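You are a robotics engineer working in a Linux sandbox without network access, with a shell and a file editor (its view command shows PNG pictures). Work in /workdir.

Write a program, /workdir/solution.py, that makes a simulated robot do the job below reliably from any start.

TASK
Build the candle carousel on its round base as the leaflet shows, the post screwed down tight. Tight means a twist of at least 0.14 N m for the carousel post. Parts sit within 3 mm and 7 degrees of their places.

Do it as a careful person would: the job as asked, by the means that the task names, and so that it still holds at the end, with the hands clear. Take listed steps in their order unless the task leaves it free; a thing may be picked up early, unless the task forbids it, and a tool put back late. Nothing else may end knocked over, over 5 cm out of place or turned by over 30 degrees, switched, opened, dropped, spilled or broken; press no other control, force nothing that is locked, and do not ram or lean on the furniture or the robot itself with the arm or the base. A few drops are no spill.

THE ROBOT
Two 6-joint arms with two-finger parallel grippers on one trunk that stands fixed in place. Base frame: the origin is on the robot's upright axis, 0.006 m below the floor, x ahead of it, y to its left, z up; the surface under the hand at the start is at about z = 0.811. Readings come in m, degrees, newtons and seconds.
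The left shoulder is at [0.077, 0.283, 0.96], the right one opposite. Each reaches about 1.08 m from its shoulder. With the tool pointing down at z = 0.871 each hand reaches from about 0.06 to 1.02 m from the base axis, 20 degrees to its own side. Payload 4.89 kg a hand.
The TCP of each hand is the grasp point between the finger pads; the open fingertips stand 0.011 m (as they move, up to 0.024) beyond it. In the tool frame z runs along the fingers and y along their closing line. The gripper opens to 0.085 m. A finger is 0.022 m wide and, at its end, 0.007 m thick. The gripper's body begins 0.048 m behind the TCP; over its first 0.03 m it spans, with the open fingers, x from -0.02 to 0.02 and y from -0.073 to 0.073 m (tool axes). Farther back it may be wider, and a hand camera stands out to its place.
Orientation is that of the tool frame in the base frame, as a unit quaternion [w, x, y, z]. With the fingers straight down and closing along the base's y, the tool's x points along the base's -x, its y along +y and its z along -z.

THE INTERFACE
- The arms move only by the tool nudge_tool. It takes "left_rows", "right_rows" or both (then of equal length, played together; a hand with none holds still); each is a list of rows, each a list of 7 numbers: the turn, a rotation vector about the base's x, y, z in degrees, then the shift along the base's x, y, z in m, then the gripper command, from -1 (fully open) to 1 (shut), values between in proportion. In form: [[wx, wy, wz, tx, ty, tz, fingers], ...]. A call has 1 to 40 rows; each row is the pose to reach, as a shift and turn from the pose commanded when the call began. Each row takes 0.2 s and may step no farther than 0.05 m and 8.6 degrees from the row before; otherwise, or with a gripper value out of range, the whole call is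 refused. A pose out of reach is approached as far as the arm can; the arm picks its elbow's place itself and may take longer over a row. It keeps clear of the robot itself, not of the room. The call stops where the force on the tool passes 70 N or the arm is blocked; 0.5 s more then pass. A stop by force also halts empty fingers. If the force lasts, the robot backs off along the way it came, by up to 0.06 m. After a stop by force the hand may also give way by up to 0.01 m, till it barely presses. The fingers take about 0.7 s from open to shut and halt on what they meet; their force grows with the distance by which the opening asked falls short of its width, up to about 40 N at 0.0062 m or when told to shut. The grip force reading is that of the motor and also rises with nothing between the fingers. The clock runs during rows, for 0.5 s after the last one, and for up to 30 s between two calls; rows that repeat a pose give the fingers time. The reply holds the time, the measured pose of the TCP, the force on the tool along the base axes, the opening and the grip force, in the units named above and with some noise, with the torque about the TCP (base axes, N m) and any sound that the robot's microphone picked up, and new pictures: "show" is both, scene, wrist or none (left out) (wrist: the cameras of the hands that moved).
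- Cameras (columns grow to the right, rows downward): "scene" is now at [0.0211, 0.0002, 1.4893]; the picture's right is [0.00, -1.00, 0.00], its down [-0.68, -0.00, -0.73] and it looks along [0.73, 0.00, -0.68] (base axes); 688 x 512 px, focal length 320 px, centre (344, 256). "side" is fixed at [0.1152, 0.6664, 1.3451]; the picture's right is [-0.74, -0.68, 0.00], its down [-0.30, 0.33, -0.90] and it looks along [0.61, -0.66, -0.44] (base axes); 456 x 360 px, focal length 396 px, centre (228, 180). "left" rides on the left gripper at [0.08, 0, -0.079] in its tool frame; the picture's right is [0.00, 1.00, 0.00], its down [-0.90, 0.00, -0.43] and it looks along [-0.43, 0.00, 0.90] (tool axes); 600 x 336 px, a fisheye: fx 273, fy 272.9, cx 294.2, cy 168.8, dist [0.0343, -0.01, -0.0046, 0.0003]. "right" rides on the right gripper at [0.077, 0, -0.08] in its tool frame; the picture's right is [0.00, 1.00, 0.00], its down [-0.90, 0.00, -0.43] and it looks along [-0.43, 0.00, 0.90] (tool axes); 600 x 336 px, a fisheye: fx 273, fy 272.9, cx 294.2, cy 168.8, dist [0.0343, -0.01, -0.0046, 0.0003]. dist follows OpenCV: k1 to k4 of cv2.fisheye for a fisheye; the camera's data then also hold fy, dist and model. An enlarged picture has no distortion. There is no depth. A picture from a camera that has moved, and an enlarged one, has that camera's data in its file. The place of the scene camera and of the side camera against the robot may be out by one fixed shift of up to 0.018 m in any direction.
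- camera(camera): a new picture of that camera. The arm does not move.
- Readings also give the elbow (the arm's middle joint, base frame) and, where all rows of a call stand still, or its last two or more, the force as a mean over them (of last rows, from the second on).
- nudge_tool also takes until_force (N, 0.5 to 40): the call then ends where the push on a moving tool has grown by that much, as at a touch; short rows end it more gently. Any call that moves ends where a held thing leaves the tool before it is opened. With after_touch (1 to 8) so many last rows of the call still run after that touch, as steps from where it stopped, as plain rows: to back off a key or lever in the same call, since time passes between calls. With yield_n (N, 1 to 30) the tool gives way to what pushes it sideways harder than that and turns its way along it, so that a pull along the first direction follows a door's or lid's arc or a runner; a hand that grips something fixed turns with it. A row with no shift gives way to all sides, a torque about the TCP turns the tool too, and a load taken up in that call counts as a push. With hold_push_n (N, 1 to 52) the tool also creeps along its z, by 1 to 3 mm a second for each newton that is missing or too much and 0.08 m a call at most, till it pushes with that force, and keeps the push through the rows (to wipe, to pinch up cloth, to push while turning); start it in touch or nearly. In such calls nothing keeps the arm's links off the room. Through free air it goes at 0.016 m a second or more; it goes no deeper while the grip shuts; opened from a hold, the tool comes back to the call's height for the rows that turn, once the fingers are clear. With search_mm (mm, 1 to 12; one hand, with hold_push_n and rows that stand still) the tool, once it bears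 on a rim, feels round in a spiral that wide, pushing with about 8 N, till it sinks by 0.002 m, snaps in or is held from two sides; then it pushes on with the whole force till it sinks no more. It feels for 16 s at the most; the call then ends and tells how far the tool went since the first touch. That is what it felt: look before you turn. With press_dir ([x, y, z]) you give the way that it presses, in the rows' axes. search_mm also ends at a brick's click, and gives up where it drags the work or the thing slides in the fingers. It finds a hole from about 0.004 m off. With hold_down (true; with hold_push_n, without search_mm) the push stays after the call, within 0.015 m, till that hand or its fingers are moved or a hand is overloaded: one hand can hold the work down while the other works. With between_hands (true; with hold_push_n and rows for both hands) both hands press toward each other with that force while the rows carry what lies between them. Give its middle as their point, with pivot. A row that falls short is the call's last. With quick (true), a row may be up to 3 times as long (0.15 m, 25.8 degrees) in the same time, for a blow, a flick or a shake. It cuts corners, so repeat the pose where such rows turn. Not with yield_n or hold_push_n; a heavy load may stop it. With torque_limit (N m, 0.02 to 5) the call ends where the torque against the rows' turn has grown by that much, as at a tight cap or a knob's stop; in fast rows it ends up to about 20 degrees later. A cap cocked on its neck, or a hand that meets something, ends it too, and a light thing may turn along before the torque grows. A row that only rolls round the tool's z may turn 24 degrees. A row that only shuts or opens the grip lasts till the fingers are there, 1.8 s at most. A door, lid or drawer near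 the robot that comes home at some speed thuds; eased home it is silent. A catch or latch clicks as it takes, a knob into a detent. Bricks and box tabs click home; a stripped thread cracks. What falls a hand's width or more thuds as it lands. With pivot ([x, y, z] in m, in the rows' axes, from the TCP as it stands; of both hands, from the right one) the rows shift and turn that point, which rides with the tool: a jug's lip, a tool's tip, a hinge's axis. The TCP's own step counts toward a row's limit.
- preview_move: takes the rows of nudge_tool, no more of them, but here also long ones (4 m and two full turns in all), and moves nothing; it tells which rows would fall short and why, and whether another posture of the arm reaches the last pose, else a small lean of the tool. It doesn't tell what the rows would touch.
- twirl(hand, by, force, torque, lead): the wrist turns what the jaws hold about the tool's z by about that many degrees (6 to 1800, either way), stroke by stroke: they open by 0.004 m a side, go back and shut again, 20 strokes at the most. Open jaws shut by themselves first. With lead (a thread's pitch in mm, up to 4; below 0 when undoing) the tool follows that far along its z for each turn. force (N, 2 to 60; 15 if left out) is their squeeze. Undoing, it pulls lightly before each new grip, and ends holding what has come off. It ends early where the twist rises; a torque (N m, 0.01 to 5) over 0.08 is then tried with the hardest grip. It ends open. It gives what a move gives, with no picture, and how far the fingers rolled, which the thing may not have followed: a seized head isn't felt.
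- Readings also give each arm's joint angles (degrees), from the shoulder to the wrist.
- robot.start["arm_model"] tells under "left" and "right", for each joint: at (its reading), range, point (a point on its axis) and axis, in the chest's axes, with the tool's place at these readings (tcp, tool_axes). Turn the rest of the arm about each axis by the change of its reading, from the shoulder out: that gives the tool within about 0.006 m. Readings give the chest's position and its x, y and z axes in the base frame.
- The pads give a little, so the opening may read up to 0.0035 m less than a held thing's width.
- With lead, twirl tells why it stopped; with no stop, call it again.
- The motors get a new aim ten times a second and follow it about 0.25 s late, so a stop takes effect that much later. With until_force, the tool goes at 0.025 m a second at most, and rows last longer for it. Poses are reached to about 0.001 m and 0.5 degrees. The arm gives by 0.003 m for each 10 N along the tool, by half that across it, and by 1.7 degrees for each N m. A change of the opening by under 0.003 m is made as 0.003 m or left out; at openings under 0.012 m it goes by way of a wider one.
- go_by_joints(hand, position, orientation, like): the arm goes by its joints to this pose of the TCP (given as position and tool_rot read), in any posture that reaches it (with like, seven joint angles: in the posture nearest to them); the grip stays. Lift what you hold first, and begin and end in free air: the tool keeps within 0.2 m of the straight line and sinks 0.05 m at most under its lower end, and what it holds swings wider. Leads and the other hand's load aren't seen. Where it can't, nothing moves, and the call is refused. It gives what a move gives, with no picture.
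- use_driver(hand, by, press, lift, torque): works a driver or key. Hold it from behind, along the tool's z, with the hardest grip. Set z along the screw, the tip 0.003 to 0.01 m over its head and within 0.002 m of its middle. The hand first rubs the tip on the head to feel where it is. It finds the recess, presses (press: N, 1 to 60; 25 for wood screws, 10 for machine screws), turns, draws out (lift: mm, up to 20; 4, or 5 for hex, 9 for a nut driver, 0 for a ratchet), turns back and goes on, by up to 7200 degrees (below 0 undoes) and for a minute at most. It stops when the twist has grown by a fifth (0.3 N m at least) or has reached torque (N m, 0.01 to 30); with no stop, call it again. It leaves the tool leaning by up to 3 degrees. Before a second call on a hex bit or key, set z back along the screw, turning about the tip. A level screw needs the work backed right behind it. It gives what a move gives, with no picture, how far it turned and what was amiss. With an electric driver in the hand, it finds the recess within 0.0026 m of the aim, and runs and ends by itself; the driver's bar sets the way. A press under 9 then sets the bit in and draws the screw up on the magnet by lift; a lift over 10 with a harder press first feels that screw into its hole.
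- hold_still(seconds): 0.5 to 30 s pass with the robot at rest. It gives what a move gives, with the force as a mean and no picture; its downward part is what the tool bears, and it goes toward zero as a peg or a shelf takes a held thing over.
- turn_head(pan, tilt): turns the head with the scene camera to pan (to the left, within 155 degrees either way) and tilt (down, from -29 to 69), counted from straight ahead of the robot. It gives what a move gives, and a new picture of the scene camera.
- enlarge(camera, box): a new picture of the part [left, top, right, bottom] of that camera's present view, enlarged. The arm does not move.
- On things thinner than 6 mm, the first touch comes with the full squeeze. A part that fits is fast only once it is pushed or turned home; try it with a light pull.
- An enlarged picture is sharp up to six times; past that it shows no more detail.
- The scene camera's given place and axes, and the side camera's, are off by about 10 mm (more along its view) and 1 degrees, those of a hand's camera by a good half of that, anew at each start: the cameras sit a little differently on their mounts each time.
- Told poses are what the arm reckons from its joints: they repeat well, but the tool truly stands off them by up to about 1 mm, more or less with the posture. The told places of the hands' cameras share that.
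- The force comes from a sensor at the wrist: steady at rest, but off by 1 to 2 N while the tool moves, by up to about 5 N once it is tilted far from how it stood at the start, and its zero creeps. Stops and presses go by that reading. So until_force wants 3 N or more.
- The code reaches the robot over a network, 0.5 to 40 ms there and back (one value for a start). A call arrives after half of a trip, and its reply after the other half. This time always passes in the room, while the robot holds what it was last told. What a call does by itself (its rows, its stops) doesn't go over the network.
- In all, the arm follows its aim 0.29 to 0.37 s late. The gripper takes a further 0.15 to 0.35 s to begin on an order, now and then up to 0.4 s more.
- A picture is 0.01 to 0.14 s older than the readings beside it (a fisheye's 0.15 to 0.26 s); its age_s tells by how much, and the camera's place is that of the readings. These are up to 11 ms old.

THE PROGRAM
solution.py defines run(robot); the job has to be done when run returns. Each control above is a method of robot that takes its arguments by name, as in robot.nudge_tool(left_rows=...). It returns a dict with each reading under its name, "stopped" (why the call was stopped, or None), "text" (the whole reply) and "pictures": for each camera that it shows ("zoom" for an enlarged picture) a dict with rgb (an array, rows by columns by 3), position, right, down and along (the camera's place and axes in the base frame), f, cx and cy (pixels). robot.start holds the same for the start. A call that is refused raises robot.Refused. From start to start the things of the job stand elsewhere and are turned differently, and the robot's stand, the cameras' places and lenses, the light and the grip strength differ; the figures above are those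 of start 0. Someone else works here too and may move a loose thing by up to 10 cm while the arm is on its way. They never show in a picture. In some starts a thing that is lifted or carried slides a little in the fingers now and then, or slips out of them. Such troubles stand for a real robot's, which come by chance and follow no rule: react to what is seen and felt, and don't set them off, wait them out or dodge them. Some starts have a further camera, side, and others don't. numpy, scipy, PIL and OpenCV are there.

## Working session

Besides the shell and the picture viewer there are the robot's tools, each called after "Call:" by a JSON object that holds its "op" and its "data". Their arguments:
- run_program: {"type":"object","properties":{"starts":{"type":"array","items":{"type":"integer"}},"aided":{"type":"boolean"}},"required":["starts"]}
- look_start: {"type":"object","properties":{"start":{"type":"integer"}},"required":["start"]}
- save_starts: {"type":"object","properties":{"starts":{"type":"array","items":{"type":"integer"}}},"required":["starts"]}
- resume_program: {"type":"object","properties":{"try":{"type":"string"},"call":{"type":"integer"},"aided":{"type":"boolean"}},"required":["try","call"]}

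Start 0 reads:
clock: 0.0
left_position: [0.6818, 0.3623, 1.0608]
left_tool_rot: [-0.001, 0.0, 1.0, 0.0]
left_wrist_force: [0.0, 0.0, 0.0]
left_torque: [0.0, 0.0, 0.0]
left_gripper_width: 0.0852
left_gripper_force: 0.0
left_joint angles: [-7.1, 16.9, 0.0, 82.5, 99.3, 90.0, -7.1]
left_elbow: [0.183, 0.4281, 1.3669]
right_position: [0.6082, -0.1443, 1.0893]
right_tool_rot: [0.0, 0.001, 1.0, 0.0]
right_wrist_force: [0.0, 0.0, 0.0]
right_torque: [0.0, 0.0, 0.0]
right_gripper_width: 0.0852
right_gripper_force: 0.1
right_joint angles: [14.1, 14.8, 0.0, 80.9, 95.8, 90.0, 14.2]
right_elbow: [0.1639, -0.387, 1.3708]
chest position: [-0.0001, 0.0001, 0.9599]
chest axes: [[1.0, -0.0001, 0.0], [0.0001, 1.0, 0.0], [0.0, 0.0, 1.0]]
head pan, tilt: [0.2, 43.0]
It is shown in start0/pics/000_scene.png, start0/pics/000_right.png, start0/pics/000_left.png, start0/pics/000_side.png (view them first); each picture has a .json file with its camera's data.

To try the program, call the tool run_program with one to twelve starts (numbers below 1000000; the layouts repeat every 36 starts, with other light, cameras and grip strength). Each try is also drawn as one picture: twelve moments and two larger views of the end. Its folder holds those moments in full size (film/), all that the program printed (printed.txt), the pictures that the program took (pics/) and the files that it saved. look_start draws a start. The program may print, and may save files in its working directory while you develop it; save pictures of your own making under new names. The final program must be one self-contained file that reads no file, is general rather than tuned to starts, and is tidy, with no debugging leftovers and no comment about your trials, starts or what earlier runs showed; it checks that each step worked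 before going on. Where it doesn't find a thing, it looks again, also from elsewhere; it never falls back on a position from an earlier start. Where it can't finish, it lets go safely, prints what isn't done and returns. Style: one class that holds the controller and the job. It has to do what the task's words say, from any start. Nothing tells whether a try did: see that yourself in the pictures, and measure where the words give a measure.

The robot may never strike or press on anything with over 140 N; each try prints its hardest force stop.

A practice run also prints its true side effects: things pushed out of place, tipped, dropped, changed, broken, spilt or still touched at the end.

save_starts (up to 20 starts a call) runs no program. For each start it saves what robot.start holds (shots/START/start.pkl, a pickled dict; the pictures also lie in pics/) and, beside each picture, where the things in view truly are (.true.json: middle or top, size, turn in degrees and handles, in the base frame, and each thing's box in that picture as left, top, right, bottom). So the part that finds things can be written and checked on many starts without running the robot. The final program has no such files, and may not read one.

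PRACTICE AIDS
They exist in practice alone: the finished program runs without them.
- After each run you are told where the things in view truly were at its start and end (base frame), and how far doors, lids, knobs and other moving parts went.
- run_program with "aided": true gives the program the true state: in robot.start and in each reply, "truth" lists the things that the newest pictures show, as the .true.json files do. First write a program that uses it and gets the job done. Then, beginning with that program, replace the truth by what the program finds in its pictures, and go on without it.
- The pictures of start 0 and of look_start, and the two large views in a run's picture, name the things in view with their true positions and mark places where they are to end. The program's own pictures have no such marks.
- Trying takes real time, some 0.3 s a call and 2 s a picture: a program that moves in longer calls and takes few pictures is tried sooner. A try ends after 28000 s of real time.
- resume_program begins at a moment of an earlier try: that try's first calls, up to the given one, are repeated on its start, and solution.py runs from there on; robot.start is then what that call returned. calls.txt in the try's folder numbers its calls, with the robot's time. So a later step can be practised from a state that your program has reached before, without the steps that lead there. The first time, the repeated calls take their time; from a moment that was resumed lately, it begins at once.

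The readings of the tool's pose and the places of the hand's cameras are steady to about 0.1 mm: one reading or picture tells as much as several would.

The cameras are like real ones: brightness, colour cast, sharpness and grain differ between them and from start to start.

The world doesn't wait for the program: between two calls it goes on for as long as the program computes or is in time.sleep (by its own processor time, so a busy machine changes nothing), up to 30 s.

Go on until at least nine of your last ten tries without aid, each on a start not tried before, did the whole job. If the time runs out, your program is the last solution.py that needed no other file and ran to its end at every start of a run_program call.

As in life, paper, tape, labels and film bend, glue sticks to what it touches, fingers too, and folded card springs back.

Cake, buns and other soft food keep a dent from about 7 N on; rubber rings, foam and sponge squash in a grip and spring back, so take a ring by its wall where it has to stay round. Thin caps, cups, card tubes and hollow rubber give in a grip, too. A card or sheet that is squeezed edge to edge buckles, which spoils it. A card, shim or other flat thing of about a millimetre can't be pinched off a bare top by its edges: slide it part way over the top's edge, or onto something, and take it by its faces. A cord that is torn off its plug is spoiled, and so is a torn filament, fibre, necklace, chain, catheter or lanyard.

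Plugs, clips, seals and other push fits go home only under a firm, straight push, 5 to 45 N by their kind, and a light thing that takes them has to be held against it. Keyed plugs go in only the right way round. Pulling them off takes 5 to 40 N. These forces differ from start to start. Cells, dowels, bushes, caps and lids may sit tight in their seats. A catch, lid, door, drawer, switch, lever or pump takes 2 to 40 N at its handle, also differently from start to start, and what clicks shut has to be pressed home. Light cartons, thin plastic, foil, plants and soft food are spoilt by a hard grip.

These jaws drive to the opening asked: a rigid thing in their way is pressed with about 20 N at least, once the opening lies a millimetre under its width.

```bash
cd /workdir; ls -laR . | head -50; cat start0/pics/*.json; nproc; free -g; python3 -V
```

```text
.:
total 16
drwxr-xr-x  4 agent agent 4096 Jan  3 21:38 .
drwxr-xr-x 22 root  root  4096 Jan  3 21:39 ..
drwxr-xr-x  2 agent agent 4096 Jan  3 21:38 pics
drwxr-xr-x  3 agent agent 4096 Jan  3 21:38 start0

./pics:
total 8
drwxr-xr-x 2 agent agent 4096 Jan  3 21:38 .
drwxr-xr-x 4 agent agent 4096 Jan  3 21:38 ..

./start0:
total 12
drwxr-xr-x 3 agent agent 4096 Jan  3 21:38 .
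drwxr-xr-x 4 agent agent 4096 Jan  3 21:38 ..
drwxr-xr-x 2 agent agent 4096 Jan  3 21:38 pics

./start0/pics:
total 1428
drwxr-xr-x 2 agent agent   4096 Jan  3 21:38 .
drwxr-xr-x 3 agent agent   4096 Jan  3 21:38 ..
-rw-r--r-- 1 agent agent    271 Jan  1  1970 000_left.json
-rw-r--r-- 1 agent agent 292165 Jan  1  1970 000_left.png
-rw-r--r-- 1 agent agent    271 Jan  1  1970 000_right.json
-rw-r--r-- 1 agent agent 311148 Jan  1  1970 000_right.png
-rw-r--r-- 1 agent agent    193 Jan  1  1970 000_scene.json
-rw-r--r-- 1 agent agent 534995 Jan  1  1970 000_scene.png
-rw-r--r-- 1 agent agent    199 Jan  1  1970 000_side.json
-rw-r--r-- 1 agent agent 292877 Jan  1  1970 000_side.png
{"position": [0.6017, 0.3619, 1.1396], "right": [0.001, 1.0, -0.0004], "down": [0.9034, -0.0007, 0.4289], "along": [0.4289, -0.0008, -0.9034], "f": 273.0, "cx": 294.2, "cy": 168.8, "fy": 272.9, "dist": [0.0343, -0.01, -0.0046, 0.0003], "model": "fisheye", "age_s": 0.183}{"position": [0.531, -0.1441, 1.169], "right": [0.0026, 1.0, -0.0002], "down": [0.9026, -0.0023, 0.4303], "along": [0.4303, -0.0013, -0.9026], "f": 273.0, "cx": 294.2, "cy": 168.8, "fy": 272.9, "dist": [0.0343, -0.01, -0.0046, 0.0003], "model": "fisheye", "age_s": 0.221}{"position": [0.0211, 0.0002, 1.4893], "right": [0.0026, -1.0, 0.0], "down": [-0.682, -0.0018, -0.7313], "along": [0.7313, 0.0019, -0.682], "f": 319.9, "cx": 344.0, "cy": 256.0, "age_s": 0.022}{"position": [0.1152, 0.6664, 1.3451], "right": [-0.7368, -0.6761, 0.0], "down": [-0.2983, 0.3251, -0.8974], "along": [0.6067, -0.6612, -0.4412], "f": 395.7, "cx": 228.0, "cy": 180.0, "age_s": 0.108}2
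               total        used        free      shared  buff/cache   available
Mem:               3           0           3           0           0           3
Swap:              0           0           0
Python 3.13.15
```

View /workdir/start0/pics/000_scene.png

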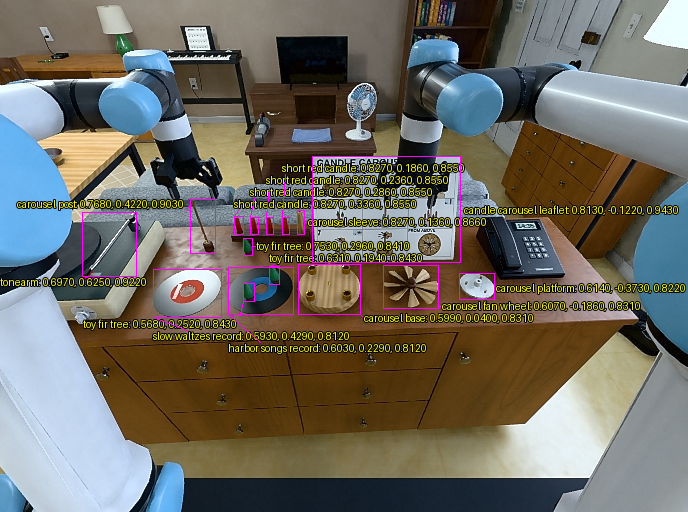

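View /workdir/start0/pics/000_right.png

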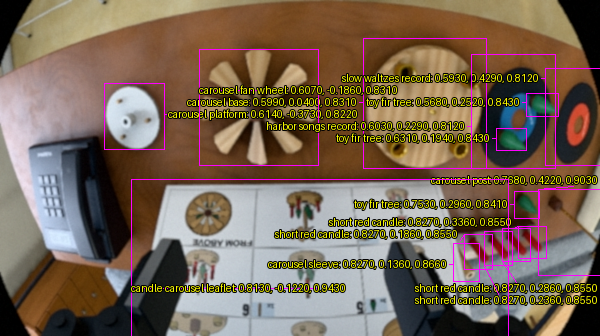

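View /workdir/start0/pics/000_left.png

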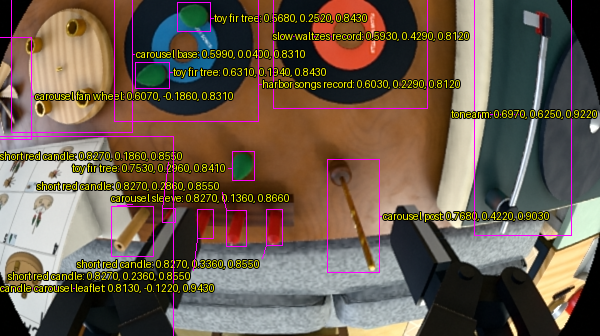

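View /workdir/start0/pics/000_side.png

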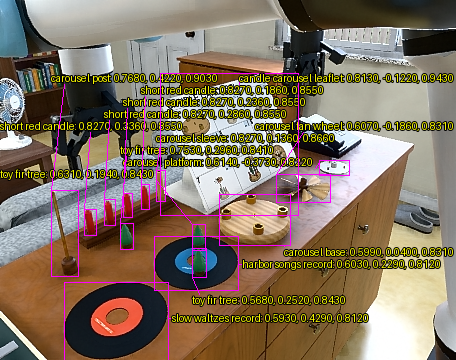

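Call:
{"op": "save_starts", "data": {"starts": [0,1,2,3,4,5,6,7,8,9,10,11,12,13,14,15,16,17,18,19]}}

```text
shots/0: start.pkl, pics/000_scene.true.json, pics/000_right.true.json, pics/000_left.true.json, pics/000_side.true.json
shots/1: start.pkl, pics/000_scene.true.json, pics/000_right.true.json, pics/000_left.true.json, pics/000_side.true.json
shots/2: start.pkl, pics/000_scene.true.json, pics/000_right.true.json, pics/000_left.true.json, pics/000_side.true.json
shots/3: start.pkl, pics/000_scene.true.json, pics/000_right.true.json, pics/000_left.true.json, pics/000_side.true.json
shots/4: start.pkl, pics/000_scene.true.json, pics/000_right.true.json, pics/000_left.true.json, pics/000_side.true.json
shots/5: start.pkl, pics/000_scene.true.json, pics/000_right.true.json, pics/000_left.true.json, pics/000_side.true.json
shots/6: start.pkl, pics/000_scene.true.json, pics/000_right.true.json, pics/000_left.true.json, pics/000_side.true.json
shots/7: start.pkl, pics/000_scene.true.json, pics/000_right.true.json, pics/000_left.true.json, pics/000_side.true.json
shots/8: start.pkl, pics/000_scene.true.json, pics/000_right.true.json, pics/000_left.true.json, pics/000_side.true.json
shots/9: start.pkl, pics/000_scene.true.json, pics/000_right.true.json, pics/000_left.true.json, pics/000_side.true.json
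shots/10: start.pkl, pics/000_scene.true.json, pics/000_right.true.json, pics/000_left.true.json, pics/000_side.true.json
shots/11: start.pkl, pics/000_scene.true.json, pics/000_right.true.json, pics/000_left.true.json, pics/000_side.true.json
shots/12: start.pkl, pics/000_scene.true.json, pics/000_right.true.json, pics/000_left.true.json, pics/000_side.true.json
shots/13: start.pkl, pics/000_scene.true.json, pics/000_right.true.json, pics/000_left.true.json, pics/000_side.true.json
shots/14: start.pkl, pics/000_scene.true.json, pics/000_right.true.json, pics/000_left.true.json, pics/000_side.true.json
shots/15: start.pkl, pics/000_scene.true.json, pics/000_right.true.json, pics/000_left.true.json, pics/000_side.true.json
shots/16: start.pkl, pics/000_scene.true.json, pics/000_right.true.json, pics/000_left.true.json, pics/000_side.true.json
shots/17: start.pkl, pics/000_scene.true.json, pics/000_right.true.json, pics/000_left.true.json, pics/000_side.true.json
shots/18: start.pkl, pics/000_scene.true.json, pics/000_right.true.json, pics/000_left.true.json, pics/000_side.true.json
shots/19: start.pkl, pics/000_scene.true.json, pics/000_right.true.json, pics/000_left.true.json, pics/000_side.true.json
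```

```bash
cd /workdir; ls -R shots | head -40; cat shots/0/pics/*scene*.true.json
```

```text
shots:
0
1
10
11
12
13
14
15
16
17
18
19
2
3
4
5
6
7
8
9

shots/0:
pics
start.pkl

shots/0/pics:
000_left.json
000_left.png
000_left.true.json
000_right.json
000_right.png
000_right.true.json
000_scene.json
000_scene.png
000_scene.true.json
000_side.json
000_side.png
000_side.true.json

{"time_s": 0.0, "things": [{"name": "carousel base", "centre": [0.599, 0.04, 0.831], "size": [0.17, 0.17, 0.041], "yaw": -179.0, "tilt": 0, "foot_top_z": [0.811, 0.852], "box": [298, 264, 360, 314]}, {"name": "carousel platform", "centre": [0.614, -0.373, 0.822], "size": [0.092, 0.092, 0.022], "yaw": 175.0, "tilt": 0, "foot_top_z": [0.811, 0.833], "box": [459, 273, 494, 299]}, {"name": "toy fir tree", "centre": [0.568, 0.252, 0.843], "size": [0.027, 0.027, 0.06], "yaw": 154.0, "tilt": 0, "foot_top_z": [0.813, 0.873], "box": [243, 283, 254, 301]}, {"name": "toy fir tree", "centre": [0.631, 0.194, 0.843], "size": [0.027, 0.027, 0.06], "yaw": -139.0, "tilt": 0, "foot_top_z": [0.813, 0.873], "box": [269, 266, 279, 284]}, {"name": "toy fir tree", "centre": [0.753, 0.296, 0.841], "size": [0.027, 0.027, 0.06], "yaw": -76.0, "tilt": 0, "foot_top_z": [0.811, 0.871], "box": [243, 238, 252, 255]}, {"name": "carousel sleeve", "centre": [0.827, 0.136, 0.866], "size": [0.017, 0.016, 0.098], "yaw": -90.0, "tilt": 0, "foot_top_z": [0.817, 0.915], "box": [297, 210, 304, 234]}, {"name": "carousel fan wheel", "centre": [0.607, -0.186, 0.831], "size": [0.15, 0.15, 0.04], "yaw": -93.0, "tilt": 0, "foot_top_z": [0.811, 0.851], "box": [383, 265, 438, 308]}, {"name": "short red candle", "centre": [0.827, 0.336, 0.855], "size": [0.016, 0.016, 0.076], "yaw": -90.0, "tilt": 0, "foot_top_z": [0.817, 0.893], "box": [234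, 216, 243, 234]}, {"name": "short red candle", "centre": [0.827, 0.286, 0.855], "size": [0.016, 0.016, 0.076], "yaw": -90.0, "tilt": 0, "foot_top_z": [0.817, 0.893], "box": [250, 217, 258, 234]}, {"name": "short red candle", "centre": [0.827, 0.236, 0.855], "size": [0.016, 0.016, 0.076], "yaw": -90.0, "tilt": 0, "foot_top_z": [0.817, 0.893], "box": [266, 217, 273, 234]}, {"name": "short red candle", "centre": [0.827, 0.186, 0.855], "size": [0.016, 0.016, 0.076], "yaw": -90.0, "tilt": 0, "foot_top_z": [0.817, 0.893], "box": [282, 217, 289, 234]}, {"name": "carousel post", "centre": [0.768, 0.422, 0.903], "size": [0.028, 0.028, 0.185], "yaw": -72.0, "tilt": 0, "foot_top_z": [0.811, 0.996], "box": [190, 199, 215, 253]}, {"name": "slow waltzes record", "centre": [0.593, 0.429, 0.812], "size": [0.175, 0.171, 0.002], "yaw": 3.0, "tilt": 0, "foot_top_z": [0.811, 0.813], "box": [153, 269, 221, 317]}, {"name": "candle carousel leaflet", "centre": [0.813, -0.122, 0.943], "size": [0.42, 0.193, 0.265], "yaw": -89.0, "tilt": 0, "foot_top_z": [0.811, 1.076], "box": [312, 156, 460, 262]}, {"name": "harbor songs record", "centre": [0.603, 0.229, 0.812], "size": [0.175, 0.171, 0.002], "yaw": 33.0, "tilt": 0, "foot_top_z": [0.811, 0.813], "box": [228, 267, 293, 314]}, {"name": "tonearm", "centre": [0.697, 0.625, 0.922], "handles": [[0.623, 0.621, 0.923]], "moves": "turns", "axis": [0.0, 0.0, -1.0], "pivot": [0.778, 0.628, 0.921], "now": 0.0, "shut_open": [0.0, 39.0], "box": [82, 212, 136, 276]}]}
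```

Call:
{"op": "save_starts", "data": {"starts": [20,21,22,23,24,25,26,27,28,29,30,31,32,33,34,35]}}

```text
shots/20: start.pkl, pics/000_scene.true.json, pics/000_right.true.json, pics/000_left.true.json, pics/000_side.true.json
shots/21: start.pkl, pics/000_scene.true.json, pics/000_right.true.json, pics/000_left.true.json, pics/000_side.true.json
shots/22: start.pkl, pics/000_scene.true.json, pics/000_right.true.json, pics/000_left.true.json, pics/000_side.true.json
shots/23: start.pkl, pics/000_scene.true.json, pics/000_right.true.json, pics/000_left.true.json, pics/000_side.true.json
shots/24: start.pkl, pics/000_scene.true.json, pics/000_right.true.json, pics/000_left.true.json, pics/000_side.true.json
shots/25: start.pkl, pics/000_scene.true.json, pics/000_right.true.json, pics/000_left.true.json, pics/000_side.true.json
shots/26: start.pkl, pics/000_scene.true.json, pics/000_right.true.json, pics/000_left.true.json, pics/000_side.true.json
shots/27: start.pkl, pics/000_scene.true.json, pics/000_right.true.json, pics/000_left.true.json, pics/000_side.true.json
shots/28: start.pkl, pics/000_scene.true.json, pics/000_right.true.json, pics/000_left.true.json, pics/000_side.true.json
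shots/29: start.pkl, pics/000_scene.true.json, pics/000_right.true.json, pics/000_left.true.json, pics/000_side.true.json
shots/30: start.pkl, pics/000_scene.true.json, pics/000_right.true.json, pics/000_left.true.json, pics/000_side.true.json
shots/31: start.pkl, pics/000_scene.true.json, pics/000_right.true.json, pics/000_left.true.json, pics/000_side.true.json
shots/32: start.pkl, pics/000_scene.true.json, pics/000_right.true.json, pics/000_left.true.json, pics/000_side.true.json
shots/33: start.pkl, pics/000_scene.true.json, pics/000_right.true.json, pics/000_left.true.json, pics/000_side.true.json
shots/34: start.pkl, pics/000_scene.true.json, pics/000_right.true.json, pics/000_left.true.json, pics/000_side.true.json
shots/35: start.pkl, pics/000_scene.true.json, pics/000_right.true.json, pics/000_left.true.json, pics/000_side.true.json
```

```bash
cd /workdir; mkdir -p dev; cat > dev/ls.py <<'E'
import json,glob,pickle,numpy as np
for s in range(36):
    T={}
    seen=[]
    for c in ['scene','left','right','side']:
        try: j=json.load(open(f'shots/{s}/pics/000_{c}.true.json'))
        except: continue
        for t in j['things']:
            T.setdefault((t['name'],tuple(t.get('centre',t.get('top')))),t)
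    st=pickle.load(open(f'shots/{s}/start.pkl','rb'))
    print('---',s,list(st['pictures']),st['left_position'],st['right_position'],st['head pan, tilt'],st['chest position'])
    for k,t in sorted(T.items()):
        print('   ',k,t.get('size'),t.get('yaw'),t.get('tilt'),t.get('foot_top_z'))
E
python3 dev/ls.py > dev/all.txt; head -120 dev/all.txt; python3 -c "
import pickle
st=pickle.load(open('shots/0/start.pkl','rb'))
for k,v in st.items():
    if k!='pictures': print(k,v)
print({k:v for k,v in st['pictures']['left'].items() if k!='rgb'})
"
```

```text
--- 0 ['scene', 'right', 'left', 'side'] [0.6818, 0.3623, 1.0608] [0.6082, -0.1443, 1.0893] [0.2, 43.0] [-0.0001, 0.0001, 0.9599]
    ('candle carousel leaflet', (0.813, -0.122, 0.943)) [0.42, 0.193, 0.265] -89.0 0 [0.811, 1.076]
    ('carousel base', (0.599, 0.04, 0.831)) [0.17, 0.17, 0.041] -179.0 0 [0.811, 0.852]
    ('carousel fan wheel', (0.607, -0.186, 0.831)) [0.15, 0.15, 0.04] -93.0 0 [0.811, 0.851]
    ('carousel platform', (0.614, -0.373, 0.822)) [0.092, 0.092, 0.022] 175.0 0 [0.811, 0.833]
    ('carousel post', (0.768, 0.422, 0.903)) [0.028, 0.028, 0.185] -72.0 0 [0.811, 0.996]
    ('carousel sleeve', (0.827, 0.136, 0.866)) [0.017, 0.016, 0.098] -90.0 0 [0.817, 0.915]
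    ('harbor songs record', (0.603, 0.229, 0.812)) [0.175, 0.171, 0.002] 33.0 0 [0.811, 0.813]
    ('short red candle', (0.827, 0.186, 0.855)) [0.016, 0.016, 0.076] -90.0 0 [0.817, 0.893]
    ('short red candle', (0.827, 0.236, 0.855)) [0.016, 0.016, 0.076] -90.0 0 [0.817, 0.893]
    ('short red candle', (0.827, 0.286, 0.855)) [0.016, 0.016, 0.076] -90.0 0 [0.817, 0.893]
    ('short red candle', (0.827, 0.336, 0.855)) [0.016, 0.016, 0.076] -90.0 0 [0.817, 0.893]
    ('slow waltzes record', (0.593, 0.429, 0.812)) [0.175, 0.171, 0.002] 3.0 0 [0.811, 0.813]
    ('tonearm', (0.697, 0.625, 0.922)) None None None None
    ('toy fir tree', (0.568, 0.252, 0.843)) [0.027, 0.027, 0.06] 154.0 0 [0.813, 0.873]
    ('toy fir tree', (0.631, 0.194, 0.843)) [0.027, 0.027, 0.06] -139.0 0 [0.813, 0.873]
    ('toy fir tree', (0.753, 0.296, 0.841)) [0.027, 0.027, 0.06] -76.0 0 [0.811, 0.871]
--- 1 ['scene', 'right', 'left', 'side'] [0.601, 0.4409, 1.1501] [0.5411, -0.1471, 1.113] [0.5, 42.8] [0.0001, -0.0001, 0.96]
    ('carousel base', (0.62, 0.036, 0.834)) [0.17, 0.17, 0.041] -107.0 0 [0.813, 0.854]
    ('carousel fan wheel', (0.659, -0.188, 0.833)) [0.15, 0.15, 0.04] -103.0 0 [0.813, 0.853]
    ('carousel platform', (0.628, -0.358, 0.824)) [0.092, 0.092, 0.022] 106.0 0 [0.813, 0.835]
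    ('carousel post', (0.76, 0.38, 0.906)) [0.028, 0.028, 0.185] -91.0 0 [0.813, 0.998]
    ('carousel sleeve', (0.848, 0.211, 0.868)) [0.017, 0.016, 0.098] -88.0 0 [0.819, 0.917]
    ('record player volume knob', (0.5, 0.617, 0.849)) None None None None
    ('short red candle', (0.842, 0.411, 0.857)) [0.016, 0.016, 0.076] -88.0 0 [0.819, 0.895]
    ('short red candle', (0.844, 0.361, 0.857)) [0.016, 0.016, 0.076] -88.0 0 [0.819, 0.895]
    ('short red candle', (0.845, 0.311, 0.857)) [0.016, 0.016, 0.076] -88.0 0 [0.819, 0.895]
    ('short red candle', (0.846, 0.261, 0.857)) [0.016, 0.016, 0.076] -88.0 0 [0.819, 0.895]
    ('slow waltzes record', (0.615, 0.41, 0.814)) [0.175, 0.171, 0.002] 0.0 0 [0.813, 0.815]
    ('tonearm', (0.715, 0.618, 0.925)) None None None None
    ('tonearm needle', (0.572, 0.606, 0.918)) None None None None
    ('toy fir tree', (0.652, 0.187, 0.845)) [0.027, 0.027, 0.06] -84.0 0 [0.815, 0.875]
    ('toy fir tree', (0.661, 0.371, 0.845)) [0.027, 0.027, 0.06] -45.0 0 [0.815, 0.875]
    ('toy fir tree', (0.835, 0.143, 0.843)) [0.027, 0.027, 0.06] -24.0 0 [0.813, 0.873]
--- 2 ['scene', 'right', 'left', 'side'] [0.4614, 0.5207, 1.0735] [0.5597, 0.0261, 1.0842] [14.3, 44.7] [-0.0001, 0.0, 0.9601]
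    ('candle carousel leaflet', (0.811, -0.002, 0.937)) [0.42, 0.193, 0.265] -87.0 0 [0.805, 1.07]
    ('carousel base', (0.549, 0.291, 0.827)) [0.17, 0.17, 0.041] -120.0 0 [0.807, 0.848]
    ('carousel fan wheel', (0.553, 0.057, 0.825)) [0.15, 0.15, 0.04] 151.0 0 [0.805, 0.845]
    ('carousel platform', (0.607, -0.124, 0.816)) [0.092, 0.092, 0.022] 70.0 0 [0.805, 0.827]
    ('carousel post', (0.774, 0.533, 0.897)) [0.028, 0.028, 0.185] -101.0 0 [0.805, 0.99]
    ('carousel sleeve', (0.821, 0.273, 0.86)) [0.017, 0.016, 0.098] -92.0 0 [0.811, 0.909]
    ('record player volume knob', (0.462, 0.754, 0.841)) None None None None
    ('short red candle', (0.823, 0.323, 0.849)) [0.016, 0.016, 0.076] -92.0 0 [0.811, 0.887]
    ('short red candle', (0.824, 0.373, 0.849)) [0.016, 0.016, 0.076] -92.0 0 [0.811, 0.887]
    ('short red candle', (0.826, 0.423, 0.849)) [0.016, 0.016, 0.076] -92.0 0 [0.811, 0.887]
    ('short red candle', (0.828, 0.473, 0.849)) [0.016, 0.016, 0.076] -92.0 0 [0.811, 0.887]
    ('slow waltzes record', (0.596, 0.57, 0.806)) [0.175, 0.171, 0.002] -4.0 0 [0.805, 0.807]
    ('tonearm needle', (0.534, 0.741, 0.909)) None None None None
    ('toy fir tree', (0.652, 0.544, 0.837)) [0.027, 0.027, 0.06] 147.0 0 [0.807, 0.867]
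    ('toy fir tree', (0.744, 0.473, 0.835)) [0.027, 0.027, 0.06] -71.0 0 [0.805, 0.865]
    ('toy fir tree', (0.751, 0.392, 0.835)) [0.027, 0.027, 0.06] 63.0 0 [0.805, 0.865]
--- 3 ['scene', 'right', 'left', 'side'] [0.636, 0.2476, 1.1183] [0.5218, -0.2042, 1.0685] [-6.6, 46.8] [-0.0, -0.0, 0.9601]
    ('candle carousel leaflet', (0.755, -0.274, 0.944)) [0.42, 0.193, 0.265] -93.0 0 [0.811, 1.076]
    ('carousel base', (0.523, 0.036, 0.833)) [0.17, 0.17, 0.041] -68.0 0 [0.812, 0.854]
    ('carousel fan wheel', (0.532, -0.233, 0.831)) [0.15, 0.15, 0.04] 158.0 0 [0.811, 0.851]
    ('carousel platform', (0.527, -0.485, 0.822)) [0.092, 0.092, 0.022] 0.0 0 [0.811, 0.833]
    ('carousel post', (0.789, 0.289, 0.903)) [0.028, 0.028, 0.185] -78.0 0 [0.811, 0.996]
    ('carousel sleeve', (0.803, 0.0, 0.866)) [0.017, 0.016, 0.098] -97.0 0 [0.817, 0.915]
    ('short red candle', (0.809, 0.05, 0.855)) [0.016, 0.016, 0.076] -97.0 0 [0.817, 0.893]
    ('short red candle', (0.815, 0.1, 0.855)) [0.016, 0.016, 0.076] -97.0 0 [0.817, 0.893]
    ('short red candle', (0.821, 0.149, 0.855)) [0.016, 0.016, 0.076] -97.0 0 [0.817, 0.893]
    ('short red candle', (0.827, 0.199, 0.855)) [0.016, 0.016, 0.076] -97.0 0 [0.817, 0.893]
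    ('slow waltzes record', (0.592, 0.325, 0.812)) [0.175, 0.171, 0.002] -12.0 0 [0.811, 0.813]
    ('tonearm', (0.709, 0.495, 0.922)) None None None None
    ('tonearm needle', (0.565, 0.502, 0.916)) None None None None
    ('toy fir tree', (0.599, 0.183, 0.824)) [0.027, 0.027, 0.06] -149.0 89 [0.807, 0.841]
    ('toy fir tree', (0.738, 0.252, 0.841)) [0.027, 0.027, 0.06] 162.0 0 [0.811, 0.871]
    ('toy fir tree', (0.746, 0.004, 0.841)) [0.027, 0.027, 0.06] 129.0 0 [0.811, 0.871]
--- 4 ['scene', 'right', 'left', 'side'] [0.5398, 0.5527, 1.0909] [0.4743, 0.0062, 1.1428] [9.7, 42.1] [-0.0001, 0.0001, 0.9601]
    ('carousel base', (0.591, 0.243, 0.837)) [0.17, 0.17, 0.041] -88.0 0 [0.817, 0.858]
    ('carousel fan wheel', (0.655, -0.11, 0.835)) [0.15, 0.15, 0.04] -80.0 0 [0.815, 0.855]
    ('carousel platform', (0.734, -0.269, 0.826)) [0.092, 0.092, 0.022] 144.0 0 [0.815, 0.837]
    ('carousel post', (0.78, 0.536, 0.907)) [0.028, 0.028, 0.185] -48.0 0 [0.815, 1.0]
    ('carousel sleeve', (0.883, 0.253, 0.87)) [0.017, 0.016, 0.098] -72.0 0 [0.821, 0.919]
    ('record player volume knob', (0.442, 0.696, 0.851)) None None None None
    ('short red candle', (0.821, 0.443, 0.859)) [0.016, 0.016, 0.076] -72.0 0 [0.821, 0.897]
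    ('short red candle', (0.837, 0.396, 0.859)) [0.016, 0.016, 0.076] -72.0 0 [0.821, 0.897]
    ('short red candle', (0.852, 0.348, 0.859)) [0.016, 0.016, 0.076] -72.0 0 [0.821, 0.897]
    ('short red candle', (0.867, 0.301, 0.859)) [0.016, 0.016, 0.076] -72.0 0 [0.821, 0.897]
    ('slow waltzes record', (0.582, 0.509, 0.816)) [0.175, 0.171, 0.002] 11.0 0 [0.815, 0.817]
    ('tonearm', (0.656, 0.719, 0.926)) None None None None
    ('tonearm needle', (0.515, 0.692, 0.92)) None None None None
    ('toy fir tree', (0.707, 0.353, 0.846)) [0.027, 0.027, 0.06] 56.0 7 [0.814, 0.878]
    ('toy fir tree', (0.74, 0.418, 0.845)) [0.027, 0.027, 0.06] 93.0 0 [0.815, 0.875]
    ('toy fir tree', (0.777, 0.353, 0.845)) [0.027, 0.027, 0.06] -80.0 0 [0.815, 0.875]
--- 5 ['scene', 'right', 'left', 'side'] [0.5552, 0.4752, 1.0835] [0.4647, -0.0949, 1.1589] [6.2, 43.0] [0.0001, -0.0, 0.9599]
    ('carousel base', (0.6, 0.204, 0.832)) [0.17, 0.17, 0.041] 87.0 1 [0.81, 0.854]
    ('carousel fan wheel', (0.661, -0.009, 0.83)) [0.15, 0.15, 0.04] -145.0 0 [0.81, 0.85]
    ('carousel platform', (0.711, -0.237, 0.821)) [0.092, 0.092, 0.022] 97.0 0 [0.81, 0.832]
    ('carousel post', (0.81, 0.57, 0.903)) [0.028, 0.028, 0.185] -61.0 0 [0.81, 0.995]
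    ('carousel sleeve', (0.879, 0.265, 0.865)) [0.017, 0.016, 0.098] -73.0 0 [0.816, 0.914]
    ('harbor songs record', (0.633, 0.344, 0.811)) [0.175, 0.171, 0.002] 42.0 0 [0.81, 0.812]
    ('short red candle', (0.82, 0.456, 0.854)) [0.016, 0.016, 0.076] -73.0 0 [0.816, 0.892]
    ('short red candle', (0.835, 0.408, 0.854)) [0.016, 0.016, 0.076] -73.0 0 [0.816, 0.892]
    ('short red candle', (0.849, 0.361, 0.854)) [0.016, 0.016, 0.076] -73.0 0 [0.816, 0.892]
    ('short red candle', (0.864, 0.313, 0.854)) [0.016, 0.016, 0.076] -73.0 0 [0.816, 0.892]
    ('slow waltzes record', (0.59, 0.547, 0.811)) [0.175, 0.171, 0.002] 10.0 0 [0.81, 0.812]
    ('tonearm', (0.667, 0.755, 0.922)) None None None None
    ('tonearm needle', (0.526, 0.731, 0.915)) None None None None
    ('toy fir tree', (0.667, 0.432, 0.842)) [0.027, 0.027, 0.06] -127.0 9 [0.809, 0.874]
    ('toy fir tree', (0.736, 0.262, 0.84)) [0.027, 0.027, 0.06] 10.0 0 [0.81, 0.87]
    ('toy fir tree', (0.798, 0.241, 0.84)) [0.027, 0.027, 0.06] -6.0 0 [0.81, 0.87]
--- 6 ['scene', 'right', 'left', 'side'] [0.6068, 0.3667, 1.0667] [0.543, -0.1377, 1.0908] [-1.2, 37.0] [-0.0002, 0.0001, 0.9602]
    ('carousel base', (0.671, 0.11, 0.837)) [0.17, 0.17, 0.041] -90.0 1 [0.814, 0.86]
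    ('carousel fan wheel', (0.688, -0.132, 0.835)) [0.15, 0.15, 0.04] -33.0 0 [0.815, 0.855]
    ('carousel platform', (0.699, -0.333, 0.826)) [0.092, 0.092, 0.022] -129.0 0 [0.815, 0.837]
    ('carousel post', (0.82, 0.399, 0.907)) [0.028, 0.028, 0.185] -93.0 0 [0.815, 1.0]
    ('carousel sleeve', (0.929, 0.13, 0.87)) [0.017, 0.016, 0.098] -87.0 0 [0.821, 0.919]
    ('harbor songs record', (0.689, 0.198, 0.816)) [0.175, 0.171, 0.002] 36.0 0 [0.815, 0.817]
    ('short red candle', (0.918, 0.33, 0.859)) [0.016, 0.016, 0.076] -87.0 0 [0.821, 0.897]
    ('short red candle', (0.921, 0.28, 0.859)) [0.016, 0.016, 0.076] -87.0 0 [0.821, 0.897]
    ('short red candle', (0.924, 0.23, 0.859)) [0.016, 0.016, 0.076] -87.0 0 [0.821, 0.897]
    ('short red candle', (0.927, 0.18, 0.859)) [0.016, 0.016, 0.076] -87.0 0 [0.821, 0.897]
    ('slow waltzes record', (0.668, 0.397, 0.816)) [0.175, 0.171, 0.002] 6.0 0 [0.815, 0.817]
    ('tonearm', (0.762, 0.599, 0.926)) None None None None
    ('tonearm needle', (0.619, 0.585, 0.92)) None None None None
    ('toy fir tree', (0.68, 0.295, 0.846)) [0.027, 0.027, 0.06] -129.0 6 [0.814, 0.878]
    ('toy fir tree', (0.856, 0.198, 0.845)) [0.027, 0.027, 0.06] -113.0 0 [0.815, 0.875]
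    ('toy fir tree', (0.868, 0.113, 0.845)) [0.027, 0.027, 0.06] 135.0 0 [0.815, 0.875]
--- 7 ['scene', 'right', 'left', 'side'] [0.5881, 0.3934, 1.0646] [0.5518, -0.0975, 1.0695] [8.4, 41.2] [0.0002, -0.0, 0.96]
stopped None
text clock: 0.0
left_position: [0.6818, 0.3623, 1.0608]
left_tool_rot: [-0.001, 0.0, 1.0, 0.0]
left_wrist_force: [0.0, 0.0, 0.0]
left_torque: [0.0, 0.0, 0.0]
left_gripper_width: 0.0852
left_gripper_force: 0.0
left_joint angles: [-7.1, 16.9, 0.0, 82.5, 99.3, 90.0, -7.1]
left_elbow: [0.183, 0.4281, 1.3669]
right_position: [0.6082, -0.1443, 1.0893]
right_tool_rot: [0.0, 0.001, 1.0, 0.0]
right_wrist_force: [0.0, 0.0, 0.0]
right_torque: [0.0, 0.0, 0.0]
right_gripper_width: 0.0852
right_gripper_force: 0.1
right_joint angles: [14.1, 14.8, 0.0, 80.9, 95.8, 90.0, 14.2]
right_elbow: [0.1639, -0.387, 1.3708]
chest position: [-0.0001, 0.0001, 0.9599]
chest axes: [[1.0, -0.0001, 0.0], [0.0001, 1.0, 0.0], [0.0, 0.0, 1.0]]
head pan, tilt: [0.2, 43.0]
clock 0.0
left_position [0.6818, 0.3623, 1.0608]
left_tool_rot [-0.001, 0.0, 1.0, 0.0]
left_wrist_force [0.0, 0.0, 0.0]
left_torque [0.0, 0.0, 0.0]
left_gripper_width 0.0852
left_gripper_force 0.0
left_joint angles [-7.1, 16.9, 0.0, 82.5, 99.3, 90.0, -7.1]
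left_elbow [0.183, 0.4281, 1.3669]
right_position [0.6082, -0.1443, 1.0893]
right_tool_rot [0.0, 0.001, 1.0, 0.0]
right_wrist_force [0.0, 0.0, 0.0]
right_torque [0.0, 0.0, 0.0]
right_gripper_width 0.0852
right_gripper_force 0.1
right_joint angles [14.1, 14.8, 0.0, 80.9, 95.8, 90.0, 14.2]
right_elbow [0.1639, -0.387, 1.3708]
chest position [-0.0001, 0.0001, 0.9599]
chest axes [[1.0, -0.0001, 0.0], [0.0001, 1.0, 0.0], [0.0, 0.0, 1.0]]
head pan, tilt [0.2, 43.0]
arm_model {'left': {'at': [-7.1, 16.87, 0.0, 82.49, 99.27, 90.0, -7.08], 'range': [[-170.0, 170.0], [-95.0, 112.0], [0.0, 0.0], [2.0, 164.0], [-66.0, 273.0], [-170.0, 170.0], [-175.0, 175.0]], 'point': [[0.06, 0.42, 0.0], [0.0771, 0.2831, 0.0], [0.0771, 0.2831, 0.0], [0.1832, 0.4283, 0.4067], [0.5671, 0.4761, 0.343], [0.5828, 0.3501, 0.343], [0.6819, 0.3624, 0.2429]], 'axis': [[0.0, 0.0, -1.0], [-0.1236, 0.9923, 0.0], [0.0, 0.0, 0.0], [-0.1236, 0.9923, 0.0], [0.1236, -0.9923, 0.0], [0.9923, 0.1236, -0.0014], [0.0014, 0.0003, 1.0]], 'slides': [False, False, False, False, False, False, False], 'tcp': [0.6817, 0.3624, 0.1008], 'tool_axes': [[-1.0, -0.0003, 0.0014], [-0.0003, 1.0, -0.0003], [-0.0014, -0.0003, -1.0]]}, 'right': {'at': [14.09, 14.83, 0.0, 80.94, 95.77, 89.99, 14.15], 'range': [[-170.0, 170.0], [-95.0, 112.0], [0.0, 0.0], [2.0, 164.0], [-66.0, 273.0], [-170.0, 170.0], [-175.0, 175.0]], 'point': [[0.06, -0.42, 0.0], [0.0264, -0.2862, 0.0], [0.0264, -0.2862, 0.0], [0.1638, -0.3867, 0.4108], [0.5421, -0.2918, 0.3714], [0.5112, -0.1686, 0.3714], [0.6081, -0.1442, 0.2714]], 'axis': [[0.0, 0.0, 1.0], [-0.2435, 0.9699, 0.0], [0.0, 0.0, 0.0], [-0.2435, 0.9699, 0.0], [0.2435, -0.9699, 0.0], [-0.9699, -0.2435, 0.0001], [-0.0001, 0.0001, -1.0]], 'slides': [False, False, False, False, False, False, False], 'tcp': [0.6081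, -0.1442, 0.1293], 'tool_axes': [[-1.0, 0.001, 0.0001], [0.001, 1.0, 0.0001], [-0.0001, 0.0001, -1.0]]}}
{'position': array([0.6017, 0.3619, 1.1396]), 'right': array([ 1.e-03,  1.e+00, -4.e-04]), 'down': array([ 9.034e-01, -7.000e-04,  4.289e-01]), 'along': array([ 4.289e-01, -8.000e-04, -9.034e-01]), 'f': 273.0, 'cx': 294.2, 'cy': 168.8, 'fy': 272.9, 'dist': array([ 0.0343, -0.01  , -0.0046,  0.0003]), 'model': 'fisheye', 'age_s': 0.183}
```

```bash
cd /workdir; cat > dev/ls2.py <<'E'
import json,glob,pickle,numpy as np
def truth(s):
    T={}
    for c in ['scene','left','right','side']:
        try: j=json.load(open(f'/workdir/shots/{s}/pics/000_{c}.true.json'))
        except: continue
        for t in j['things']:
            T.setdefault((t['name'],tuple(t.get('centre',t.get('top')))),t)
    return list(T.values())
if __name__=='__main__':
  names=set()
  for s in range(36):
    T=truth(s)
    names|={t['name'] for t in T}
    def f(n):
        return ' '.join('(%.2f,%.2f%s)'%(t['centre'][0],t['centre'][1],(',T%d'%t['tilt']) if t.get('tilt') else '') for t in T if n in t['name'])
    st=pickle.load(open(f'shots/{s}/start.pkl','rb'))
    c=[t for t in T if 'red candle' in t['name'] or 'candle' in t['name'] and 'leaflet' not in t['name']]
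    c.sort(key=lambda t:t['centre'][1])
    print(s,len(st['pictures']),'B',f('carousel base'),'F',f('fan'),'Pl',f('platform'),'Po',f('post'),'S',f('sleeve'),'L',f('leaflet'),'T',f('tree'),'C',len(c),np.round(c[-1]['centre'][:2],2))
  print(names)
E
python3 dev/ls2.py; python3 -c "
from PIL import Image
for k in range(3):
    W=Image.new('RGB',(500*4,250*3))
    for i in range(12):
        im=Image.open(f'shots/{k*12+i}/pics/000_scene.png').crop((90,120,590,370))
        W.paste(im,(i%4*500,i//4*250))
    W.save(f'dev/m{k}.png')
"
```

```text
0 4 B (0.60,0.04) F (0.61,-0.19) Pl (0.61,-0.37) Po (0.77,0.42) S (0.83,0.14) L (0.81,-0.12) T (0.57,0.25) (0.63,0.19) (0.75,0.30) C 4 [0.83 0.34]
1 4 B (0.62,0.04) F (0.66,-0.19) Pl (0.63,-0.36) Po (0.76,0.38) S (0.85,0.21) L  T (0.83,0.14) (0.66,0.37) (0.65,0.19) C 4 [0.84 0.41]
2 4 B (0.55,0.29) F (0.55,0.06) Pl (0.61,-0.12) Po (0.77,0.53) S (0.82,0.27) L (0.81,-0.00) T (0.75,0.39) (0.74,0.47) (0.65,0.54) C 4 [0.83 0.47]
3 4 B (0.52,0.04) F (0.53,-0.23) Pl (0.53,-0.48) Po (0.79,0.29) S (0.80,0.00) L (0.76,-0.27) T (0.75,0.00) (0.60,0.18,T89) (0.74,0.25) C 4 [0.83 0.2 ]
4 4 B (0.59,0.24) F (0.66,-0.11) Pl (0.73,-0.27) Po (0.78,0.54) S (0.88,0.25) L  T (0.78,0.35) (0.74,0.42) (0.71,0.35,T7) C 4 [0.82 0.44]
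5 4 B (0.60,0.20,T1) F (0.66,-0.01) Pl (0.71,-0.24) Po (0.81,0.57) S (0.88,0.27) L  T (0.67,0.43,T9) (0.80,0.24) (0.74,0.26) C 4 [0.82 0.46]
6 4 B (0.67,0.11,T1) F (0.69,-0.13) Pl (0.70,-0.33) Po (0.82,0.40) S (0.93,0.13) L  T (0.68,0.29,T6) (0.86,0.20) (0.87,0.11) C 4 [0.92 0.33]
7 4 B (0.66,0.11) F (0.72,-0.08) Pl (0.69,-0.28) Po (0.71,0.53) S (0.85,0.29) L  T (0.78,0.25) (0.73,0.36,T10) (0.64,0.52) C 5 [0.8  0.48]
8 4 B (0.64,0.15) F (0.66,-0.17) Pl (0.67,-0.35) Po (0.86,0.40) S (0.87,0.12) L  T (0.67,0.38) (0.71,0.01) (0.78,0.33) C 4 [0.86 0.32]
9 4 B (0.53,0.17) F (0.60,-0.05) Pl (0.66,-0.21) Po (0.70,0.58) S (0.77,0.31) L  T (0.66,0.49) (0.57,0.35,T8) (0.58,0.53,T9) C 4 [0.72 0.51]
10 4 B (0.61,0.08,T1) F (0.67,-0.17) Pl (0.68,-0.33) Po (0.73,0.43) S (0.83,0.23) L (0.86,-0.10) T (0.65,0.27) (0.63,0.32) (0.70,0.26) C 5 [0.82 0.43]
11 4 B (0.60,-0.06) F (0.61,-0.24) Pl (0.64,-0.41) Po (0.84,0.33) S (0.80,0.07) L (0.83,-0.23) T (0.61,0.22) (0.63,0.16) (0.58,0.08,T9) C 4 [0.83 0.27]
12 4 B (0.56,0.19) F (0.61,0.01) Pl (0.66,-0.14) Po (0.71,0.52) S (0.81,0.39) L  T (0.61,0.40) (0.60,0.48) (0.55,0.37) C 4 [0.77 0.59]
13 4 B (0.55,0.16) F (0.58,-0.04) Pl (0.57,-0.21) Po (0.76,0.55) S (0.79,0.28) L  T (0.53,0.26,T71) (0.60,0.56,T6) (0.57,0.36) C 4 [0.74 0.47]
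14 4 B (0.60,0.01) F (0.62,-0.19) Pl (0.64,-0.34) Po (0.72,0.42) S (0.83,0.14) L (0.83,-0.14) T (0.77,0.15,T102) (0.63,0.27) (0.67,0.24,T10) C 4 [0.81 0.34]
15 4 B (0.61,-0.03) F (0.57,-0.23) Pl (0.55,-0.40) Po (0.92,0.27) S (0.82,0.07) L (0.80,-0.20) T (0.59,0.12,T12) (0.86,0.32) (0.71,0.19) C 4 [0.84 0.26]
16 4 B (0.74,0.12) F (0.77,-0.06) Pl (0.78,-0.22) Po (0.83,0.54) S (0.96,0.32) L  T (0.85,0.28) (0.88,0.35) (0.68,0.28) C 4 [0.91 0.52]
17 4 B (0.55,0.17,T1) F (0.54,-0.09) Pl (0.59,-0.25) Po (0.75,0.45) S (0.83,0.18) L (0.79,-0.09) T (0.76,0.36) (0.75,0.30) (0.64,0.42,T11) C 4 [0.81 0.38]
18 4 B (0.55,0.08) F (0.56,-0.13) Pl (0.57,-0.28) Po (0.78,0.44) S (0.84,0.19) L (0.77,-0.14) T (0.56,0.29) (0.56,0.24) (0.75,0.33) C 4 [0.84 0.39]
19 4 B (0.58,0.14,T1) F (0.58,-0.12) Pl (0.56,-0.30) Po (0.81,0.42) S (0.87,0.13) L (0.79,-0.19) T (0.73,0.22,T7) (0.79,0.34) (0.66,0.34,T102) C 4 [0.88 0.33]
20 4 B (0.57,0.20) F (0.63,-0.03) Pl (0.66,-0.20) Po (0.65,0.57) S (0.82,0.33) L  T (0.74,0.39) (0.71,0.48) (0.54,0.56) C 4 [0.78 0.52]
21 4 B (0.55,0.11) F (0.58,-0.09) Pl (0.60,-0.25) Po (0.67,0.53) S (0.79,0.28) L  T (0.70,0.25) (0.53,0.24) (0.69,0.32) C 4 [0.73 0.47]
22 4 B (0.65,-0.07) F (0.62,-0.26) Pl (0.57,-0.43) Po (0.88,0.28) S (0.90,0.05) L (0.84,-0.26) T (0.74,0.19) (0.86,0.13) (0.75,0.05) C 4 [0.93 0.25]
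23 4 B (0.56,-0.06) F (0.52,-0.25) Pl (0.51,-0.42) Po (0.86,0.29) S (0.79,0.01) L (0.74,-0.26) T (0.64,0.08) (0.72,0.04) (0.72,0.27) C 4 [0.83 0.2 ]
24 4 B (0.50,0.33) F (0.61,-0.03) Pl (0.62,-0.19) Po (0.66,0.56) S (0.78,0.33) L (0.81,0.03) T (0.63,0.12) (0.62,0.19) (0.62,0.37) C 5 [0.74 0.52]
25 4 B (0.70,0.07) F (0.72,-0.12) Pl (0.74,-0.29) Po (0.84,0.48) S (0.94,0.22) L (0.94,-0.08) T (0.79,0.31) (0.63,0.21) (0.85,0.19) C 4 [0.89 0.41]
26 4 B (0.57,0.05) F (0.55,-0.30) Pl (0.53,-0.47) Po (0.78,0.26) S (0.86,-0.01) L (0.78,-0.34) T (0.60,-0.19) (0.82,0.18) (0.80,0.04) C 4 [0.88 0.19]
27 4 B (0.54,0.21,T1) F (0.57,-0.06) Pl (0.66,-0.25) Po (0.65,0.53) S (0.81,0.27) L (0.85,-0.04) T (0.62,0.47) (0.67,0.09) (0.53,0.36) C 4 [0.74 0.45]
28 4 B (0.67,0.04) F (0.67,-0.18) Pl (0.59,-0.41) Po (0.89,0.42) S (0.87,0.11) L  T (0.78,0.39,T11) (0.65,0.16) (0.78,0.29) C 4 [0.89 0.31]
29 4 B (0.59,-0.04) F (0.61,-0.25) Pl (0.63,-0.44) Po (0.84,0.29) S (0.78,0.03) L  T (0.72,0.16) (0.61,0.20) (0.59,0.13) C 4 [0.81 0.23]
30 4 B (0.67,0.16) F (0.72,-0.04) Pl (0.73,-0.20) Po (0.78,0.58) S (0.92,0.30) L  T (0.76,0.45) (0.66,0.34) (0.76,0.34) C 4 [0.85 0.48]
31 4 B (0.59,0.13) F (0.63,-0.06) Pl (0.63,-0.21) Po (0.66,0.54) S (0.77,0.31) L (0.84,-0.03) T (0.56,0.40) (0.60,0.31) (0.67,0.47) C 4 [0.72 0.51]
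32 4 B (0.54,0.25) F (0.49,-0.03) Pl (0.52,-0.32) Po (0.68,0.47) S (0.80,0.27) L (0.75,-0.08) T (0.75,0.18) (0.67,0.34) (0.60,0.50) C 4 [0.77 0.47]
33 4 B (0.51,0.14) F (0.57,-0.04) Pl (0.58,-0.25) Po (0.71,0.52) S (0.77,0.24) L (0.78,-0.02) T (0.61,0.36) (0.65,0.47) (0.49,0.34,T102) C 4 [0.73 0.43]
34 4 B (0.66,-0.02) F (0.64,-0.21) Pl (0.62,-0.36) Po (0.85,0.35) S (0.90,0.14) L (0.87,-0.19) T (0.83,0.21) (0.82,0.13) (0.76,0.38) C 4 [0.91 0.34]
35 4 B (0.63,-0.03) F (0.61,-0.22) Pl (0.64,-0.36) Po (0.79,0.36) S (0.85,0.10) L  T (0.78,0.20) (0.73,0.31) (0.60,0.16) C 4 [0.84 0.3 ]
{'carousel platform', 'slow waltzes record', 'desk phone', 'carousel fan wheel', 'carousel sleeve', 'harbor songs record', 'tonearm', 'carousel base', 'carousel post', 'short red candle', 'toy fir tree', 'candle carousel leaflet', 'record player volume knob', 'candle block', 'handset', 'tonearm needle'}
```

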